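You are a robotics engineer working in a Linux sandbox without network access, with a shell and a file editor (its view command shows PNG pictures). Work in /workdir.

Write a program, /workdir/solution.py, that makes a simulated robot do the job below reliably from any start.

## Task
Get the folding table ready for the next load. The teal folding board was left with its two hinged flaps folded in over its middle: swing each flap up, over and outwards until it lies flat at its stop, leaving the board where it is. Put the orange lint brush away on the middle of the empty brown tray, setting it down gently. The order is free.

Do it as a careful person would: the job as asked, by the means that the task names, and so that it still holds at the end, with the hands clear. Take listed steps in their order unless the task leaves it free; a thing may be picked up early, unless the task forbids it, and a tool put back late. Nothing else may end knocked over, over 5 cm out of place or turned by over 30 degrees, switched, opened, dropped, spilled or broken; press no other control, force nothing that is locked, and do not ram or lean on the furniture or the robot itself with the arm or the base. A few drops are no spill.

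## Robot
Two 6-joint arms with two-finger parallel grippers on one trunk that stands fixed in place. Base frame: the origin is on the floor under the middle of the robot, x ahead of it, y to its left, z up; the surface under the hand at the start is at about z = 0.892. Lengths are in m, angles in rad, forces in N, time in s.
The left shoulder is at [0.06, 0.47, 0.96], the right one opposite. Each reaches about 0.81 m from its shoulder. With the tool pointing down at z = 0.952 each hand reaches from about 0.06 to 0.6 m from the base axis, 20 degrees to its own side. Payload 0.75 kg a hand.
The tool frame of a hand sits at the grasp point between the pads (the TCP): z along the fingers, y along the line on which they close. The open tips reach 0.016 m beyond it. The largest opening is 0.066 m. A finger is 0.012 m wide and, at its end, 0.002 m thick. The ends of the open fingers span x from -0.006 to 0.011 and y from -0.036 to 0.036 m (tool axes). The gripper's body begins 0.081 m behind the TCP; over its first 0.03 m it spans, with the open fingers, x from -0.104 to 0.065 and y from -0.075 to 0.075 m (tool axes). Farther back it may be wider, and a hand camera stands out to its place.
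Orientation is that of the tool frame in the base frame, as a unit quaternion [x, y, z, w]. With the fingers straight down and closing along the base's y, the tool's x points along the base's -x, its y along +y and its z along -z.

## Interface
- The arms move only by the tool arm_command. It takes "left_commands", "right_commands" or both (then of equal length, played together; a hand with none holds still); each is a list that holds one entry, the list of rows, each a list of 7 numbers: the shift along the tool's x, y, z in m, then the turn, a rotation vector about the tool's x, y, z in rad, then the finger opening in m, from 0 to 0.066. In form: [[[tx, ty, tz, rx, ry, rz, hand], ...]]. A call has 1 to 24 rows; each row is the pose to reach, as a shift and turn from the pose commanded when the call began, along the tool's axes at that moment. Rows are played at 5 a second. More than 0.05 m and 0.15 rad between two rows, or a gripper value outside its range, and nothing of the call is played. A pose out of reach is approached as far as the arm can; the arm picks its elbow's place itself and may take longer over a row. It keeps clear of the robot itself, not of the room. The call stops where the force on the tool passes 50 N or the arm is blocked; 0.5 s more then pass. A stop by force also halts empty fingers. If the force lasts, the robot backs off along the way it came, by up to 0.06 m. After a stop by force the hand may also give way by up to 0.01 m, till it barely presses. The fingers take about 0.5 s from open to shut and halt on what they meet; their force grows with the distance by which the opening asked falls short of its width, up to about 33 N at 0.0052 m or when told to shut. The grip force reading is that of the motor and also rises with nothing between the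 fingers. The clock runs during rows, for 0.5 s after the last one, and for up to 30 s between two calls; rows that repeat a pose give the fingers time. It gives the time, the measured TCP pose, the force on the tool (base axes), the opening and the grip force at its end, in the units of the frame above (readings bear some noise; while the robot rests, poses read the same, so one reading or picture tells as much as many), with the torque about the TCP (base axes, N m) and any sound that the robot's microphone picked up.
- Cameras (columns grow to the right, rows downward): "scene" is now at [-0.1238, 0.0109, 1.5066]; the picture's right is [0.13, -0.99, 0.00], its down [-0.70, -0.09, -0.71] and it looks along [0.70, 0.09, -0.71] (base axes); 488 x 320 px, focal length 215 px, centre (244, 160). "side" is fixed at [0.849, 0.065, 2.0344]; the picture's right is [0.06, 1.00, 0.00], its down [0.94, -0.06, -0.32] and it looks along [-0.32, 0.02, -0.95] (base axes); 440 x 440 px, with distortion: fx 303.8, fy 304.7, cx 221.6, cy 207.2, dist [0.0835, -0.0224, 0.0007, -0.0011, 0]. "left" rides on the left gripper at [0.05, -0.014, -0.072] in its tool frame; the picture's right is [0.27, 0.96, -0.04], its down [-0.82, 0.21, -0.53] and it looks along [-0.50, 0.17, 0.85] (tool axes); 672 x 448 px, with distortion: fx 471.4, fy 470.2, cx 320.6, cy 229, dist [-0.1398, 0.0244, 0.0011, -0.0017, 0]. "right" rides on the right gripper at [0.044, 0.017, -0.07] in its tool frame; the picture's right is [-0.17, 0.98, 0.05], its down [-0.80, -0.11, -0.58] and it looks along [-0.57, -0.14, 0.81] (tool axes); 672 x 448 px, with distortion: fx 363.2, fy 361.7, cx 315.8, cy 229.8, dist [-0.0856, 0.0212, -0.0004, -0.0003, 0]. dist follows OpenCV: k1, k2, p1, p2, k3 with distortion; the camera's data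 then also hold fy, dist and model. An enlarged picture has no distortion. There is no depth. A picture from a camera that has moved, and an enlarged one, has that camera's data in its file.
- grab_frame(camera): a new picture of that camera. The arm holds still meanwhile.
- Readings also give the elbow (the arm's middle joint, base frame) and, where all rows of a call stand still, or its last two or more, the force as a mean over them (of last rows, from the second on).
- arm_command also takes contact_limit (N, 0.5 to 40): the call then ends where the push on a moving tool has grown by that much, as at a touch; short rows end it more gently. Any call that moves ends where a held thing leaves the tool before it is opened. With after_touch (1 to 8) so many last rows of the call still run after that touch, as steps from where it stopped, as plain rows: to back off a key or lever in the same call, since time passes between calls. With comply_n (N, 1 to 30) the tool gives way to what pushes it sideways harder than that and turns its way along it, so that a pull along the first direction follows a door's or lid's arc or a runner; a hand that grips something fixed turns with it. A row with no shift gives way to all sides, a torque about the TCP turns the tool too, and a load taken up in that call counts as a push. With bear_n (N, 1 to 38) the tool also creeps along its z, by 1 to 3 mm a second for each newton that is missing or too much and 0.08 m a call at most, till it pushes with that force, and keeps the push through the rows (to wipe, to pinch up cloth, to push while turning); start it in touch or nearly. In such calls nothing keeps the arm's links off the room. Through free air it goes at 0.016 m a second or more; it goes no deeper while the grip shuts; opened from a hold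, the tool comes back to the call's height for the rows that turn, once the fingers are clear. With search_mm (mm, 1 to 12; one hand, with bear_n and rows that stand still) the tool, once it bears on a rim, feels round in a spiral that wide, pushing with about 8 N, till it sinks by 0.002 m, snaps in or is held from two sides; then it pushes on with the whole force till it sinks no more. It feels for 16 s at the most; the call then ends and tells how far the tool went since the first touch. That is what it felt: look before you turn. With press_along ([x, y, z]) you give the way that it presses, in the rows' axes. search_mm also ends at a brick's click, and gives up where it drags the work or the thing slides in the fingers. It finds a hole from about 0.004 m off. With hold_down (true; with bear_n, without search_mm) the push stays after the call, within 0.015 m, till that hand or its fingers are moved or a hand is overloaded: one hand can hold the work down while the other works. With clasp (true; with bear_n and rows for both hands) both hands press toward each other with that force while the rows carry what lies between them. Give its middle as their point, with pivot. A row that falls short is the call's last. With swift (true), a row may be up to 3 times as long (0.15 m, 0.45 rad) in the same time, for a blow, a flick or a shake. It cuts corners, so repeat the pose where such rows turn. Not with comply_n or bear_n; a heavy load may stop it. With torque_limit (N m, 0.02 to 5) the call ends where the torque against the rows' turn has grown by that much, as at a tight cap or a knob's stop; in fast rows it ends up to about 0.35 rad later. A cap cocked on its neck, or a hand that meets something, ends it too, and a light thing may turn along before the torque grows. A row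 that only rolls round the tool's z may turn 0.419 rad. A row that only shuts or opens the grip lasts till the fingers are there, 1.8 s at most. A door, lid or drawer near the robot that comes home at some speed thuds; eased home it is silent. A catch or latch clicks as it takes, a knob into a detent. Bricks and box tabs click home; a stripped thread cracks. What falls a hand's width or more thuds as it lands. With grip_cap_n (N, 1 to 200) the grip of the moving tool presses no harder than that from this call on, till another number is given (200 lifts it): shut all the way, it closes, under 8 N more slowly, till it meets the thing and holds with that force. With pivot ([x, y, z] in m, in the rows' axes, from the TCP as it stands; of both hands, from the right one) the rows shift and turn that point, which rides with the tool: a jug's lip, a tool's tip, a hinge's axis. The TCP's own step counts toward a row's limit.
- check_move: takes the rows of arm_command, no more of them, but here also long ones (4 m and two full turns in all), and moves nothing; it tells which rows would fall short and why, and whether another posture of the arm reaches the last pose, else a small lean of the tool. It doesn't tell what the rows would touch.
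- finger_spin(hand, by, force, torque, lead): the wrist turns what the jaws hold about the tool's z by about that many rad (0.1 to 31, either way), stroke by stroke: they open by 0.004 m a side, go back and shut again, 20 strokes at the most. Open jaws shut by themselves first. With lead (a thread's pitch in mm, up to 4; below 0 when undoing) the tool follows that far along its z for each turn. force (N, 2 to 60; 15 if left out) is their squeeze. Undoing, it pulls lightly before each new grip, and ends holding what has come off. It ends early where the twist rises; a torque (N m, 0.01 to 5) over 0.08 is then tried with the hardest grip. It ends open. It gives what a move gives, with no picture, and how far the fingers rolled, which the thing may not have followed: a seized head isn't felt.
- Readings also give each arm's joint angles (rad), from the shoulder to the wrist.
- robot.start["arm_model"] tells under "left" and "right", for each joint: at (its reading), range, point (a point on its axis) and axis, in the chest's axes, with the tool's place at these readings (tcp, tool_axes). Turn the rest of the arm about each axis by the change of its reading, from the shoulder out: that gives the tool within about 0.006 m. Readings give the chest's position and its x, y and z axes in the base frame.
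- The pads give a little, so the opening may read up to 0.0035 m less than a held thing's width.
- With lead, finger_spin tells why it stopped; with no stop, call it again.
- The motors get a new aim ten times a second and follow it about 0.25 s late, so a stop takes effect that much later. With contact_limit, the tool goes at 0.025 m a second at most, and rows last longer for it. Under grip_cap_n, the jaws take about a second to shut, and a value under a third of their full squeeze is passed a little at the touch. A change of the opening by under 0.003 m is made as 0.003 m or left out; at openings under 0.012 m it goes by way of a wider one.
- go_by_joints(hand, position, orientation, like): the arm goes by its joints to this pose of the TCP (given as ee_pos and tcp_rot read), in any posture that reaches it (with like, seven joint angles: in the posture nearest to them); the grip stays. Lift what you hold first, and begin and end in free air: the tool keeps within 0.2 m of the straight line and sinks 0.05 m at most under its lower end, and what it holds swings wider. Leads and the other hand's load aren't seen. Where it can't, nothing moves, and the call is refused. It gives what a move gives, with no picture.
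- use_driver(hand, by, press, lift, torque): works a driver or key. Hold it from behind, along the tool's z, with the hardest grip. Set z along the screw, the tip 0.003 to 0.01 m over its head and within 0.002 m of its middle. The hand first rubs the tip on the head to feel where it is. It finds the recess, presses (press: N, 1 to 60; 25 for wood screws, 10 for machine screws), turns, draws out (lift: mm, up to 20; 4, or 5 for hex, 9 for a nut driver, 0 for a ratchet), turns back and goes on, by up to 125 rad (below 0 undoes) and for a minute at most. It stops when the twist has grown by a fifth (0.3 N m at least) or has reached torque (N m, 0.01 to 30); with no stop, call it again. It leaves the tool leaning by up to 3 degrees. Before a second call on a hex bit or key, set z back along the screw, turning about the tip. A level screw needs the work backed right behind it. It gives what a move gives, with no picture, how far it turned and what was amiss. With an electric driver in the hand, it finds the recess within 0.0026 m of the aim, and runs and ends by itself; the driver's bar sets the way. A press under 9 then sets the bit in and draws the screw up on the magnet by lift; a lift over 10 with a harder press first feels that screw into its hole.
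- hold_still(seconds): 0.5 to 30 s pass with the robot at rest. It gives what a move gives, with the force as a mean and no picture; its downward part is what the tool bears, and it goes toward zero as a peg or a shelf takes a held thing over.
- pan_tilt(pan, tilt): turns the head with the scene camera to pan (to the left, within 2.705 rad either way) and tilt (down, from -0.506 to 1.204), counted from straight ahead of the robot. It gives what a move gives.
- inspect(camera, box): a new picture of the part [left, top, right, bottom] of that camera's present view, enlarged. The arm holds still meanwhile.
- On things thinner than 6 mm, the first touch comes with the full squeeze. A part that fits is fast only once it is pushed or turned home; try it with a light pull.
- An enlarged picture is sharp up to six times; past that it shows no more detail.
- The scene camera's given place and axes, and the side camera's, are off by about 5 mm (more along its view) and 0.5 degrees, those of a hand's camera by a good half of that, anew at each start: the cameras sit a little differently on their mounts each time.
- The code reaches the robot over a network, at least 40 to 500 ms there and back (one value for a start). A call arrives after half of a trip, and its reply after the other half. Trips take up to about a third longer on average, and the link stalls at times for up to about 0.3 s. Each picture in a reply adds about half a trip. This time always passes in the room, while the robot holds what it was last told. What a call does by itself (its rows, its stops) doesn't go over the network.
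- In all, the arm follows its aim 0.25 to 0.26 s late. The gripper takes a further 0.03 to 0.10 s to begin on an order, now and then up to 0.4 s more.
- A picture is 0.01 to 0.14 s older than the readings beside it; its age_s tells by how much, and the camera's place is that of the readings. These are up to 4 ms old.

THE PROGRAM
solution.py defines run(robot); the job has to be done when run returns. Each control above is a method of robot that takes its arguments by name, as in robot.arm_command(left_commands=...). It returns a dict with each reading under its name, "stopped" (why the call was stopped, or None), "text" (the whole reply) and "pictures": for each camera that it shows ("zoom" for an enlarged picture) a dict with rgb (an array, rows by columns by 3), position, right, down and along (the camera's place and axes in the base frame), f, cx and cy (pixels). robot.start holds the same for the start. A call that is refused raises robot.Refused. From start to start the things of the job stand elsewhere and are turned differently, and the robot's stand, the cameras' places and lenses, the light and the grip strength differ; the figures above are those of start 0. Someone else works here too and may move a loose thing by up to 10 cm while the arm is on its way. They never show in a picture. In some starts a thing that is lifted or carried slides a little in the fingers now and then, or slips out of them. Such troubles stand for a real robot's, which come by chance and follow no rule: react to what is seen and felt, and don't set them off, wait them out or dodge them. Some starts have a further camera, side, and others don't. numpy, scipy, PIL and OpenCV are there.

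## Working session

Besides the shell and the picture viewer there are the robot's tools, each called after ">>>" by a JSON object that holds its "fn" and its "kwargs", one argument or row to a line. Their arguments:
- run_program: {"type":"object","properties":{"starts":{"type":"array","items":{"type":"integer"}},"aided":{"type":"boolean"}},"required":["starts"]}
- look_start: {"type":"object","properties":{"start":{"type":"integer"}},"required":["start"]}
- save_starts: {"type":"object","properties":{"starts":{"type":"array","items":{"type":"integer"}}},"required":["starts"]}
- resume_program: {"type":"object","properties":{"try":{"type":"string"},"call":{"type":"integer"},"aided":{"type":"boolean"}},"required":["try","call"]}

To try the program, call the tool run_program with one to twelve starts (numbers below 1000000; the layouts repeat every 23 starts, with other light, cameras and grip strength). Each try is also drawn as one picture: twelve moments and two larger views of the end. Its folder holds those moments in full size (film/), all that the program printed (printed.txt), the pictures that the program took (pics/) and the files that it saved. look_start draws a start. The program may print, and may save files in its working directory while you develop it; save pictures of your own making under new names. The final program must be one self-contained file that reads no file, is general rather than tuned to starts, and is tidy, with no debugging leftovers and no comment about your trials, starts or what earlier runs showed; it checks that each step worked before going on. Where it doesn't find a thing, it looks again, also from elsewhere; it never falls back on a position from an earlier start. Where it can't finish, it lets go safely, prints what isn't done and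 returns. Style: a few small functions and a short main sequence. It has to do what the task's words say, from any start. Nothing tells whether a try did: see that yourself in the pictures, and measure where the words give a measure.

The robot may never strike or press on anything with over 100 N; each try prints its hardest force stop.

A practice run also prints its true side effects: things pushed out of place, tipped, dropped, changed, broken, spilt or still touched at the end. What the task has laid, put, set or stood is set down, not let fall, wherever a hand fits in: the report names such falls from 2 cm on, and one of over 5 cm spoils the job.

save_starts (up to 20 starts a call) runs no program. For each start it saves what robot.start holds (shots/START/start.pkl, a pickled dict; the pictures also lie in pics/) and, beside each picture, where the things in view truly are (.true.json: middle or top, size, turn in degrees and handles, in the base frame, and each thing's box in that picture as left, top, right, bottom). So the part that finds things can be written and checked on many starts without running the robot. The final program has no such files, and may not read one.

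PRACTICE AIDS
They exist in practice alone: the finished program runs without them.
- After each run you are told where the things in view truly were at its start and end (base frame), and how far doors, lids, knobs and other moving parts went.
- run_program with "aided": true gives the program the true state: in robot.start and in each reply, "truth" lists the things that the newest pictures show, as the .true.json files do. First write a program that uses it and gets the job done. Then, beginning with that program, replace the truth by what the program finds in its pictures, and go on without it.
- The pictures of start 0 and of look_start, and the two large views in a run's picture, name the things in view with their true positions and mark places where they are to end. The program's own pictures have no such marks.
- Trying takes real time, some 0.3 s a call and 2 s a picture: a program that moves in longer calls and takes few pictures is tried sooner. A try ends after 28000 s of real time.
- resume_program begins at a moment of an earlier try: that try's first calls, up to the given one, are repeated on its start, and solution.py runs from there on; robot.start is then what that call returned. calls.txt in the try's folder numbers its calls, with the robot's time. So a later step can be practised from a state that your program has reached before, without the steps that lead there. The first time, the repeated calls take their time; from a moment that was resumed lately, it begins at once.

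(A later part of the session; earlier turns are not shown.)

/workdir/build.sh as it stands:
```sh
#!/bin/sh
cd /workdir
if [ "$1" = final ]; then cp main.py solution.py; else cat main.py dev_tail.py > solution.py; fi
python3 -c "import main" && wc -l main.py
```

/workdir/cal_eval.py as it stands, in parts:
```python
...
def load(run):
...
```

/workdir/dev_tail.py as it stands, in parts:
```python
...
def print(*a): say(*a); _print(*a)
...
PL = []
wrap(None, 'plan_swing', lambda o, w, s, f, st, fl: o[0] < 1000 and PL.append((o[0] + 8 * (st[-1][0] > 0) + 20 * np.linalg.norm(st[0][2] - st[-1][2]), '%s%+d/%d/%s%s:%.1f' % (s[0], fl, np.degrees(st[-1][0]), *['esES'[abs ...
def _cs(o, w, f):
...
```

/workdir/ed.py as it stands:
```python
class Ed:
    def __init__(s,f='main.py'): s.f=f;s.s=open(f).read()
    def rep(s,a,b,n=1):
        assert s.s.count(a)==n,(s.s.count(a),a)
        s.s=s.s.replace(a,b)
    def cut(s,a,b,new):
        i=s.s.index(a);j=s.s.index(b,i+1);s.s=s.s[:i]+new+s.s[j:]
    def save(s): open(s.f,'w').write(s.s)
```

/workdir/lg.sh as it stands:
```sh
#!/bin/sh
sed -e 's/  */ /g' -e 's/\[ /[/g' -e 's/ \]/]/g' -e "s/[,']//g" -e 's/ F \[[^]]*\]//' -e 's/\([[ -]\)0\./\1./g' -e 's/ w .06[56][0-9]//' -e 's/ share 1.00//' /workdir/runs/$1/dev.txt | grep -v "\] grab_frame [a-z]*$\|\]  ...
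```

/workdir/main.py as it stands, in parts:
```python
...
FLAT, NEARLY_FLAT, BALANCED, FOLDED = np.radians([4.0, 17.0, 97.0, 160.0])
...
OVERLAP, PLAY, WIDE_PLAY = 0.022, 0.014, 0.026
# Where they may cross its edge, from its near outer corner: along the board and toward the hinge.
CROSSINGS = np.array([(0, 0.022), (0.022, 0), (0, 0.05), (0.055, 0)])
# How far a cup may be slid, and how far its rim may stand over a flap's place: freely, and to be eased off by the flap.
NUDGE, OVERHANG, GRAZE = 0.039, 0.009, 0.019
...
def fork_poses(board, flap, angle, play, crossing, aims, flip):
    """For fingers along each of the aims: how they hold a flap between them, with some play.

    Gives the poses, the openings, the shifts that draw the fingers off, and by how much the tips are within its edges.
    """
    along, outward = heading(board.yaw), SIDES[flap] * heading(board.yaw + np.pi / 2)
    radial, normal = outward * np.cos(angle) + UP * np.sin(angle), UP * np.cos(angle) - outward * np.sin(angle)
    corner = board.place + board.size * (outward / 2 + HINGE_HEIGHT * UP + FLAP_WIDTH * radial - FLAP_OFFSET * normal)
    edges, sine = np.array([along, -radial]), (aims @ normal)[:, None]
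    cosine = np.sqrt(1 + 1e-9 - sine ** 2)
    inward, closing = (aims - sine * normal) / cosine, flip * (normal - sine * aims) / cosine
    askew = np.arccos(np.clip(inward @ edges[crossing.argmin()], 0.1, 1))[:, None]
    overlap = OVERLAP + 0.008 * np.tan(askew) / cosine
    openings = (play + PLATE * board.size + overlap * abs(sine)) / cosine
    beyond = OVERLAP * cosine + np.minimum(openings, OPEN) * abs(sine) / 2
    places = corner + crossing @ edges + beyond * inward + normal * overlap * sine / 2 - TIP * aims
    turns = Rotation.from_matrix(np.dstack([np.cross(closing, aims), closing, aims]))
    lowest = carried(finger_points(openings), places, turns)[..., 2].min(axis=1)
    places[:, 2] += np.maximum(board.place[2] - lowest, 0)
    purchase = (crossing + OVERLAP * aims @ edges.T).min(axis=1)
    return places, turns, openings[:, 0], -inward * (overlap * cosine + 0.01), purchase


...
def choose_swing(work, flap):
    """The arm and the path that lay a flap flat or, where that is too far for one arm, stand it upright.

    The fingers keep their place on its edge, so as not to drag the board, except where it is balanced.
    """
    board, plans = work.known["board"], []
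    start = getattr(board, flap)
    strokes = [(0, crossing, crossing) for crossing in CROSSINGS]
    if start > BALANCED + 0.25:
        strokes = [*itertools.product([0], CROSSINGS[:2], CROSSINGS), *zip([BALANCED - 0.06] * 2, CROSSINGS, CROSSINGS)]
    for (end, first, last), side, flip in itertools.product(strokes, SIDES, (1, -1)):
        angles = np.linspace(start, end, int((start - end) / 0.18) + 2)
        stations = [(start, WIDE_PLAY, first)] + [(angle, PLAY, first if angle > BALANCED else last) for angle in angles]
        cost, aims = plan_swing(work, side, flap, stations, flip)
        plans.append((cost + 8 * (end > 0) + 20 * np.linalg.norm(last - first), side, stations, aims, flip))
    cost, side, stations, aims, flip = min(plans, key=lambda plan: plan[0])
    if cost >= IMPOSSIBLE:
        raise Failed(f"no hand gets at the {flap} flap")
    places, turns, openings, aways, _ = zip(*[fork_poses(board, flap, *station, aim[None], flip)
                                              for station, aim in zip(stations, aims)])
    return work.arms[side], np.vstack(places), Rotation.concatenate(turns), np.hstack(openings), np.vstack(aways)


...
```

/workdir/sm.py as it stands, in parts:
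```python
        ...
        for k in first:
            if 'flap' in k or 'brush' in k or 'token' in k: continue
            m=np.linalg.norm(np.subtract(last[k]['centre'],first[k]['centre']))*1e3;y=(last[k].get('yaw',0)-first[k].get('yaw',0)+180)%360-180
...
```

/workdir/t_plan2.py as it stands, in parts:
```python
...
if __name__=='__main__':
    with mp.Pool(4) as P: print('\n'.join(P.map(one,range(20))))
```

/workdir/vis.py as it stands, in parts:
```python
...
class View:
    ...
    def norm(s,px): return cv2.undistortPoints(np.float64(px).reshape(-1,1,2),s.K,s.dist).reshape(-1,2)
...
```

```bash
cd /workdir && python3 - <<'E'
import pickle
L=pickle.load(open('runs/012_start0/log.pkl','rb'));S=set()
for k,kw,r in L:
    if isinstance(r,dict):
        for t in r.get('truth',[]):
            if 'coin' in t['name']: S.add((t['name'],tuple(t['centre']),t['yaw']))
print(S)
E
sed -i "s/'token' in k: continue/'token' in k or 'coin' in k or 'board' in k: continue/" sm.py; python3 sm.py 013; ./lg.sh 013_start17 | sed -n '/PLAN swing left/,$p' | sed 's/(\(lint\|amenity\|dosing\) ([^)]*))//g' | cut -c1-170 | head -34
```

```text
{('dollar coin', (0.634, -0.262, 0.897), 124.0), ('coin tray', (0.67, -0.291, 0.899), 93.0), ('quarter coin', (0.698, -0.273, 0.897), -140.0), ('quarter coin', (0.708, -0.219, 0.897), 21.0), ('quarter coin', (0.667, -0.259, 0.897), 16.0), ('quarter coin', (0.659, -0.292, 0.897), 139.0), ('quarter coin', (0.671, -0.226, 0.897), 101.0)}
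013_start3 F32 cal ['0.97'] board [ 3. -3.] 0.9deg brush [ 3. -4.] sock:10mm/0 | r:r+1/0/se:2.8 l:r-1/0/ss:6.0 | tr tr | fails 1 [('brush', 0.69), ('tray', 0.76)]
013_start4 F37 cal ['0.99'] board [ 5. -2.] -0.4deg brush [ 3. -2.] sock:11mm/0 | r:l-1/93/ss:0.6 r:r-1/0/ee:2.4 l:l-1/0/eE:5.4 | tr | fails 1 
013_start5 F36 cal ['0.98'] board [ 4. -0.] -0.3deg brush [0. 2.] tray:11mm/4 sock:26mm/0 | r:l+1/0/sE:5.4 l:l-1/0/eE:6.1 | tl | fails 1 [('tray', 0.78), ('tray', 0.79), ('tray', 0.78)]
013_start6 F31 cal ['0.97'] board [6. 2.] -0.3deg brush [ 1. -4.] sock:18mm/0 beaker:7mm/-2 | r:r+1/0/se:3.0 l:r-1/0/eE:5.2 | tr | fails 1 
013_start14 F37 cal ['0.99'] board [9. 1.] 1.1deg brush [3. 0.] sock:13mm/0 beaker:22mm/-7 | r:l+1/93/ss:0.5 r:r-1/0/ee:2.8 l:l+1/0/eE:5.5 | tr | fails 1 
013_start17 F40 cal ['0.98'] board [39. 82.] -27.2deg brush [-1.  4.] | r:l-1/93/ss:0.9 r:r-1/0/ee:2.4 l:l-1/0/ee:4.9 l:l-1/0/se:3.4 | tr sl tr | fails 2 
013_start19 F36 cal ['0.99'] board [10.  1.] -0.7deg brush [ 2. -2.] sock:6mm/0 | r:l-1/93/ss:0.7 r:r+1/0/ee:3.0 l:l-1/0/ee:4.9 | tr sl tr | fails 2 [('board', 0.74), ('board', 0.73)]
PLAN swing left l-1/0/ee:4.9 l-1/0/eE:5.3 l+1/0/ee:7.0 l+1/0/eE:7.5 l-1/0/es:8.4 -> left 18 yaw [-6. .] dip [40. 52.]
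 [121] t=237 l [.529 .051 .989] err [-1.1 .9 -1.1]
 [122] t=239 l [.529 .051 .939] err [-.9 . .9]
 match board [.5861 .0528 .8294] yaw -6.4 size .1537 flaps 160.6 -.7 cost 11.6 share .90
 match board [.5841 .053 .8294] yaw -6.3 size .1538 flaps 159.6 -.3 cost 54.1 share .84
 [125] t=243 l [.575 .047 .881] err [-1. .9 -.7] w .0549
 [126] t=245 l [.604 .052 .878] err [-1.5 . -1.] w .0549
 [127] t=247 l [.596 .07 .9] err [-1.8 -1. -7.1] w .0325 (right (-.0 [.812 -.046])) (left (149.4 [.828 .106]))
 [128] t=250 l [.596 .106 .922] err [-1.3 -1.6 -4.4] w .0228 (right (-.0 [.815 -.042])) (left (124.4 [.834 .11]))
 [129] t=253 l [.601 .15 .922] err [-.4 -2.3 -1.5] w .0230 (right (-.0 [.816 -.026])) (left (115.9 [.845 .124]))
 [130] t=255 l [.61 .185 .9] err [-.6 -1.8 -.3] w .0331 (right (-.0 [.818 -.011])) (left (116.0 [.857 .137]))
 [131] t=259 l [.623 .209 .866] err [-.9 -.3 -.4] w .0500 (right (-.0 [.827 .001])) (left (117.7 [.876 .146]))
 [132] t=262 l [.628 .218 .861] err [-1.8 -.9 -.7] w .0566 (right (-.0 [.82 .003])) (left (126.3 [.883 .142]))
 [133] t=265 l [.604 .218 .861] err [.6 -.4 -1.] w .0566 (right (-.0 [.821 .004])) (left (160.0 [.885 .143]))
 [134] t=267 l [.53 .243 1.003] err [-.3 -.1 -1.3]
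 match board [.641 .1717 .8294] yaw -25.4 size .1530 flaps 160.2 -.1 cost 4.7
 match board [.64 .1732 .8294] yaw -25.5 size .1537 flaps 160.0 -.1 cost 3.0
PLAN swing left l-1/0/se:3.4 l-1/0/ee:4.6 l-1/0/sE:4.3 l-1/0/eE:5.5 l+1/0/ee:7.6 -> left 18 yaw [11. -40.] dip [40. 46.]
 [139] t=290 l [.584 .124 .999] err [-1.5 -.1 -.6]
 [140] t=291 l [.584 .124 .949] err [-1.3 -1.4 .6]
 match board [.6444 .1736 .8294] yaw -25.8 size .1530 flaps 160.1 -1.5 cost 16.4 share .86
 match board [.6391 .1731 .8294] yaw -25.4 size .1538 flaps 160.0 .4 cost 51.1 share .83
 [143] t=295 l [.629 .133 .89] err [.4 .2 .7] w .0471
 [144] t=298 l [.663 .145 .881] err [-.8 -1.9 -.5] w .0471
 [145] t=300 l [.666 .162 .912] err [-1.5 -1.6 -7.1] w .0274 (right (-.0 [.82 .009])) (left (150.1 [.887 .146]))
 [146] t=304 l [.684 .204 .943] err [-1.6 -1.5 -4.2] w .0186 (right (-.0 [.817 .022])) (left (129.2 [.891 .156]))
 [147] t=307 l [.687 .259 .922] err [2.8 1.4 4.6] w .0226 (right (-.0 [.816 .049])) (left (124.3 [.9 .176]))
 [148] t=310 l [.706 .291 .899] err [6.3 2.6 25.2] w .0314 (right (-.0 [.814 .051])) (left (104.4 [.902 .176]))
Trouble: something holds the left flap back.
 [149] t=311.9 arm_command [stopped in row 4 (left hand): the held thing left the tool; the commanded pose is now the measured one]
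Trouble: the left arm fell short (stopped in row 4 (left hand): the held thing left the tool; the commanded pose is now the measured one).
 [150] t=315 l [.61 .332 1.083] err [-1. 1.1 14.1] (right (-.0 [.813 .052])) (left (103.4 [.901 .177]))
 match board [.6648 .2464 .8294] yaw -35.6 size .1528 flaps 102.8 1.3 cost 3.1
 match board [.6656 .2484 .8294] yaw -35.7 size .1537 flaps 103.8 .3 cost 2.5
```

View /workdir/runs/013_start17/film.png

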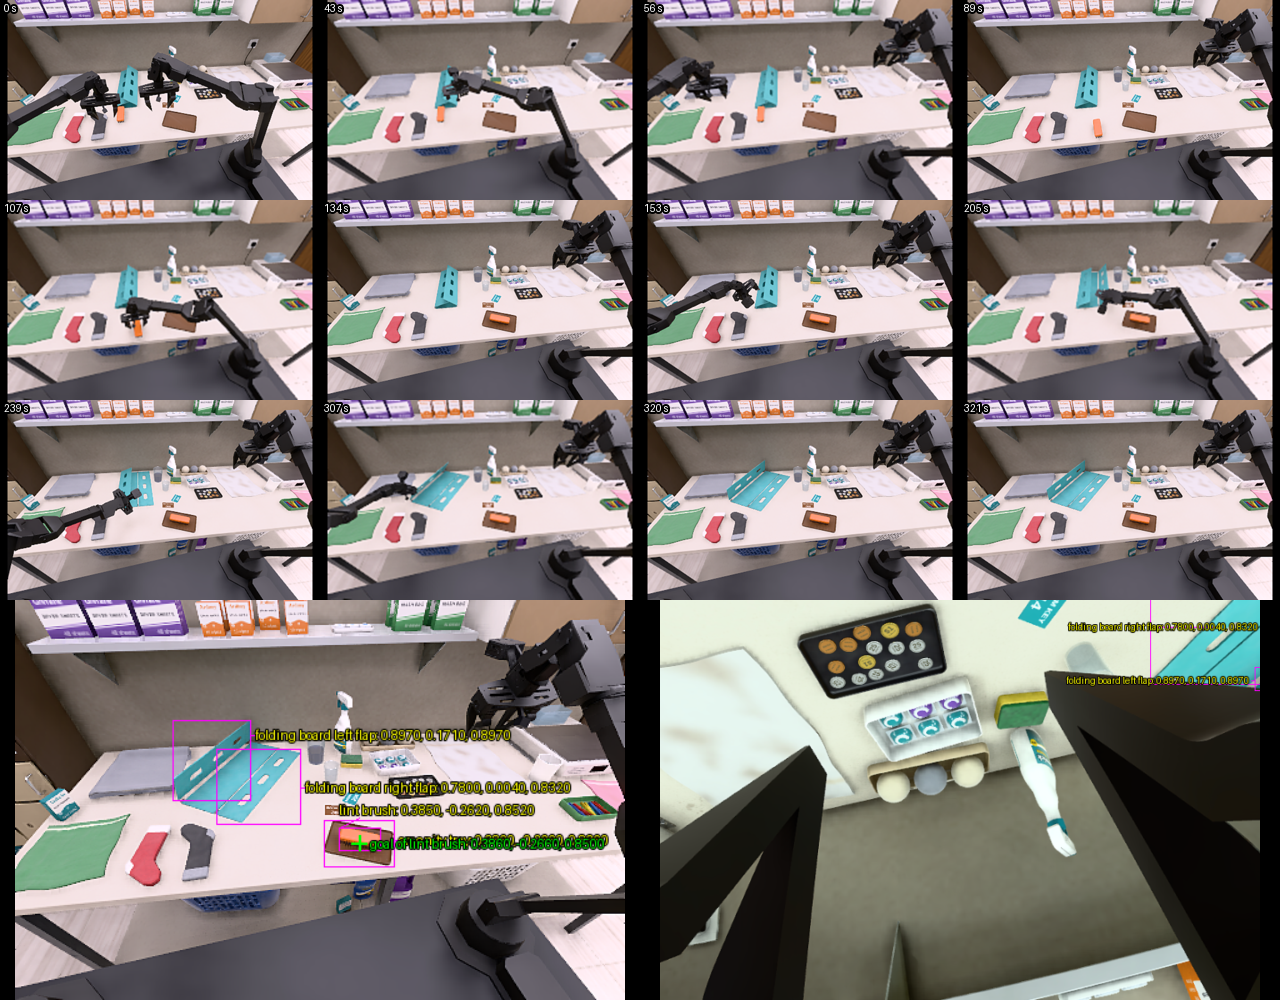

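```bash
cd /workdir && cat > bs.py <<'E'
import pickle,sys,glob,numpy as np
for d in sorted(sum([glob.glob('runs/%s*'%a) for a in sys.argv[1:]],[]),key=lambda d:(d[:8],int(d.split('start')[1]))):
    L=pickle.load(open(d+'/log.pkl','rb'));o=[];p0=None;prev=None
    for k,kw,r in L:
        if not isinstance(r,dict): continue
        T={t['name'].split()[2][0]:t for t in r.get('truth',[]) if 'flap' in t['name']}
        if len(T)<2: continue
        a,b=np.array(T['l']['pivot'][:2]),np.array(T['r']['pivot'][:2]);v=a-b;yaw=np.arctan2(-v[0],v[1]);p=np.r_[(a+b)*500,np.degrees(yaw)]
        if p0 is None: p0=p
        ang=(T['r']['now'],T['l']['now'])
        if prev and ang!=prev: o.append('%s%d:%+.1f'%(*(('R',ang[0]) if ang[0]!=prev[0] else ('L',ang[1])),(p-p0)[2]))
        prev=ang
    print(d[5:],' '.join(o),(p-p0)[:2].round())
E
python3 bs.py 012 013
```

```text
012_start0 R124:+0.0 R93:+0.0 R55:+0.0 R24:+0.0 R10:+0.0 R0:+0.0 L116:+0.0 L84:+0.0 L45:+0.0 L13:+0.0 L7:-0.7 L0:-0.7 [4. 0.]
012_start9 R125:+0.0 R97:+0.0 R95:+0.0 R72:+0.0 R42:+0.0 R13:+0.0 R6:+0.0 R0:+0.0 L148:+0.0 L115:+0.0 L84:+0.0 L40:+0.0 L10:-0.3 L7:-0.3 L0:-0.3 [9. 1.]
012_start10 R126:+0.0 R97:+0.0 R53:+0.0 R18:+0.0 R10:+0.0 R0:+0.0 L146:+0.0 L113:+0.0 L74:+0.0 L44:+0.0 L15:+0.0 L12:-0.3 L0:-0.3 [ 4. -1.]
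012_start12 R125:+0.0 R96:+0.0 R55:+0.0 R22:+0.0 R7:+0.0 R0:+0.0 L146:+0.0 L116:+0.0 L85:+0.0 L45:+0.0 L13:-0.4 L7:+0.0 L0:+0.0 [3. 0.]
012_start18 R125:-0.0 R96:-0.0 R53:-0.0 R20:+0.3 R10:+0.4 R0:+0.0 L147:-0.4 L115:-0.4 L86:-0.4 L43:-0.4 L14:-0.0 L12:-0.4 L0:-0.4 [ 6. -2.]
013_start3 R124:+0.0 R94:+0.0 R57:+0.0 R26:+0.0 R6:+0.0 R0:+0.0 L144:+0.0 L114:+0.0 L76:+0.0 L44:-0.0 L13:+0.3 L3:+0.6 L0:+0.9 [ 3. -3.]
013_start4 R126:+0.0 R97:+0.0 R96:+0.0 R71:+0.0 R44:+0.0 R16:+0.0 R9:+0.0 R0:+0.0 L147:-0.4 L116:-0.8 L85:-0.8 L42:-0.8 L14:-0.4 L9:-0.4 L0:-0.4 [ 4. -2.]
013_start5 R125:+0.0 R96:+0.0 R54:+0.0 R22:+0.0 R8:+0.3 R0:+0.0 L146:+0.0 L115:+0.3 L83:+0.3 L43:+0.3 L12:+0.3 L9:-0.3 L0:-0.3 [ 4. -0.]
013_start6 R125:+0.0 R93:+0.0 R56:+0.0 R27:+0.3 R7:+0.3 R0:+0.3 L144:+0.3 L114:+0.0 L84:+0.0 L41:+0.0 L9:+0.0 L6:-0.3 L0:-0.3 [6. 2.]
013_start14 R131:+0.4 R101:+0.7 R100:+0.7 R77:+0.7 R48:+0.7 R14:+1.4 R7:+1.4 R0:+1.4 L147:+1.1 L118:+1.1 L89:+0.7 L36:+1.1 L10:+0.7 L4:+1.1 L0:+1.1 [10.  1.]
013_start17 R127:+0.4 R101:+1.1 R100:+1.1 R84:+1.1 R46:+1.1 R16:+1.1 R10:+1.1 R0:+1.1 L149:+0.7 L124:-0.4 L115:-4.2 L116:-8.0 L117:-11.9 L126:-17.6 L160:-18.0 L150:-19.3 L129:-22.2 L124:-26.7 L104:-28.4 L103:-28.4 [39. 82.]
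013_start19 R127:+0.0 R97:+0.0 R95:+0.0 R73:+0.0 R42:+0.0 R14:+0.0 R10:+0.0 R0:+0.4 L148:+0.0 L117:-0.4 L85:-0.4 L44:-0.4 L10:+0.0 L6:-0.7 L0:-0.7 [10.  1.]
```

```bash
cd /workdir && python3 - <<'E'
from ed import Ed
e=Ed()
e.rep('''CROSSINGS = np.array([(0, 0.022), (0.022, 0), (0, 0.05), (0.055, 0)])
''','''CROSSINGS = np.array([(0, 0.02), (0.022, 0), (0, 0.05), (0.055, 0)])
# They start this much nearer the hinge and slip outward as the flap rises, so that they lift it rather than shove it.
SLIP = np.array([0, 0.018])
''')
e.rep('''    askew = np.arccos(np.clip(inward @ edges[crossing.argmin()], 0.1, 1))[:, None]
    overlap = OVERLAP + 0.008 * np.tan(askew) / cosine
''','''    askew = np.arccos(np.clip(inward @ edges.T, 0.05, 1))
    overlap = OVERLAP + (crossing / np.cos(askew) + 0.008 * np.tan(askew)).min(axis=1, keepdims=True) / cosine
''')
e.rep('''        stations = [(start, WIDE_PLAY, first)] + [(angle, PLAY, first if angle > BALANCED else last) for angle in angles]
''','''        crossings = [first + min((angle - BALANCED) / 0.8, 1) * SLIP if angle > BALANCED else last for angle in angles]
        stations = [(start, WIDE_PLAY, crossings[0]), *zip(angles, itertools.repeat(PLAY), crossings)]
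''')
e.save()
d=Ed('dev_tail.py');d.rep("20 * np.linalg.norm(st[0][2] - st[-1][2])","20 * np.linalg.norm(st[0][2] - SLIP * (st[0][0] > 2) - st[-1][2])");d.rep("abs(CROSSINGS - st[i][2])","abs(CROSSINGS + SLIP * (st[i][0] > 2) - st[i][2])");d.save()
E
./build.sh; sed -i 's/mp.Pool(4)/mp.Pool(2)/' t_plan2.py; python3 t_plan2.py s | awk '{printf "%s %s %s %s | ", $1,$5,$6,$7} /swing left|FAILED/{print ""}'
```

```text
865 main.py
0 right l-1/93/ss:6.0 l-1/0/se:13.6 | 0 right l+1/0/ee:3.5 l+1/0/EE:4.8 | 0 left l-1/0/se:5.0 l-1/0/ss:6.1 | 
1 hand gets at | 
1 left l+1/0/ee:10.4 l-1/0/ee:10.6 | 
2 hand gets at | 
2 left l+1/0/eE:7.6 l+1/0/ee:8.8 | 
3 right r+1/0/se:5.5 r+1/0/sE:5.5 | 3 left r-1/0/ee:4.9 r-1/0/eE:4.6 | 
4 hand gets at | 
4 left l-1/0/ee:8.0 l+1/0/ee:8.8 | 
5 right l+1/0/sE:9.5 l-1/93/ss:2.6 | 5 left l-1/0/eE:5.4 l+1/0/eE:5.6 | 
6 right r+1/0/se:5.8 r-1/0/se:6.0 | 6 left r-1/0/eE:6.6 r-1/0/sE:6.3 | 
7 right l-1/93/ss:10.3 l-1/0/se:71.5 | 7 right r-1/0/ee:2.4 r+1/0/ee:2.4 | 7 left l+1/0/ee:6.8 l+1/0/eE:6.7 | 
8 right l-1/93/ss:11.2 l+1/93/ss:46.9 | 8 right r+1/0/ee:2.8 r-1/0/ee:2.9 | 8 left l+1/0/ee:6.4 l-1/0/ee:6.8 | 
9 right l-1/93/ss:5.1 l+1/93/ss:7.5 | 9 right r+1/0/ee:2.1 r-1/0/ee:2.2 | 9 left l-1/0/ee:4.3 l+1/0/ee:5.0 | 
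10 right l-1/93/ss:9.6 l+1/0/sE:50.2 | 10 right r+1/0/ee:3.3 r-1/0/ee:3.4 | 10 left l+1/0/eE:7.1 l+1/0/ee:8.0 | 
11 hand gets at | 
11 left l-1/0/eE:8.0 l-1/0/ee:10.3 | 
12 hand gets at | 
12 left l+1/0/ee:9.5 l+1/0/eE:10.9 | 
13 right l+1/0/se:13.3 l-1/0/se:13.5 | 13 left l-1/0/se:4.9 l-1/0/ss:6.2 | 
14 hand gets at | 
14 left l-1/0/eE:8.4 l+1/0/eE:8.6 | 
15 right l-1/93/ss:6.2 l+1/0/sE:48.8 | 15 right r+1/0/ee:2.1 r-1/0/ee:2.2 | 15 left l-1/0/ee:5.5 l+1/0/ee:5.7 | 
16 hand gets at | 
16 left l+1/0/ee:11.0 l+1/0/eE:12.5 | 
17 hand gets at | 
17 left l-1/0/ee:11.9 l+1/0/ee:13.8 | 
18 right l-1/93/ss:11.0 l-1/0/se:64.5 | 18 right r+1/0/ee:2.6 r-1/0/ee:2.6 | 18 left l+1/0/ee:8.1 l+1/0/eE:7.9 | 
19 hand gets at | 
19 left l-1/0/ee:8.9 l+1/0/ee:10.0 | 
```

>>> {"fn": "run_program", "kwargs": {
  "starts": [17,14],
  "aided": true
}}

```text
start 17: the program ran to its end; ended at 145 s after 95 calls; force stops 0; side effects: none; picture: runs/014_start17/film.png
truly, at the start (base frame, m): folding board right flap middle [0.814, -0.004, 0.881], turned to 140.8 degrees (shut 0.0, open 160.0); folding board left flap middle [0.821, 0.056, 0.866], turned to 160.0 degrees (shut 0.0, open 160.0); lint brush middle [0.516, 0.093, 0.847], turned -3.0 degrees; amenity tray middle [0.386, -0.266, 0.836], turned 62.0 degrees; sock pair middle [0.468, 0.228, 0.838]; sock pair middle [0.488, 0.368, 0.838]; room key card middle [0.546, -0.235, 0.83], turned -105.0 degrees
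truly, at the end (base frame, m): folding board right flap middle [0.814, -0.004, 0.881], turned to 140.8 degrees (shut 0.0, open 160.0); folding board left flap middle [0.821, 0.056, 0.866], turned to 160.0 degrees (shut 0.0, open 160.0); lint brush middle [0.387, -0.262, 0.852], turned 62.0 degrees; amenity tray middle [0.386, -0.266, 0.836], turned 62.0 degrees
truly, parts that move: folding board right flap turns from 0 (shut) to 160 (open) degrees: 140.8 at the start, 140.8 to 140.8 on the way, 140.8 at the end; folding board left flap turns from 0 (shut) to 160 (open) degrees: 160 at the start, 160 to 160 on the way, 160 at the end
Trouble: no hand gets at the right flap.
Trouble: no hand gets at the right flap.
Trouble: no hand gets at the right flap.
Not done: the flaps of the folding board do not both lie flat.

start 14: the program ran to its end; ended at 135 s after 69 calls; force stops 0; side effects: none; picture: runs/014_start14/film.png
truly, at the start (base frame, m): folding board right flap middle [0.799, 0.021, 0.861], turned to 140.8 degrees (shut 0.0, open 160.0); folding board left flap middle [0.799, 0.084, 0.844], turned to 160.0 degrees (shut 0.0, open 160.0); lint brush middle [0.395, 0.011, 0.824], turned -158.0 degrees; amenity tray middle [0.401, -0.274, 0.813], turned -162.0 degrees; sock pair middle [0.439, 0.214, 0.815]; sock pair middle [0.444, 0.352, 0.815]; room key card middle [0.585, -0.167, 0.807], turned -125.0 degrees; dosing cup middle [0.704, -0.169, 0.838], turned 39.0 degrees; room key card middle [0.59, -0.376, 0.807], turned -108.0 degrees
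truly, at the end (base frame, m): folding board right flap middle [0.799, 0.021, 0.861], turned to 140.8 degrees (shut 0.0, open 160.0); folding board left flap middle [0.799, 0.084, 0.844], turned to 160.0 degrees (shut 0.0, open 160.0); lint brush middle [0.405, -0.274, 0.828], turned -163.0 degrees; amenity tray middle [0.401, -0.274, 0.813], turned -162.0 degrees
truly, parts that move: folding board right flap turns from 0 (shut) to 160 (open) degrees: 140.8 at the start, 140.8 to 140.8 on the way, 140.8 at the end; folding board left flap turns from 0 (shut) to 160 (open) degrees: 160 at the start, 160 to 160 on the way, 160 at the end
Trouble: no hand gets at the right flap.
Trouble: no hand gets at the right flap.
Trouble: no hand gets at the right flap.
Not done: the flaps of the folding board do not both lie flat.
```

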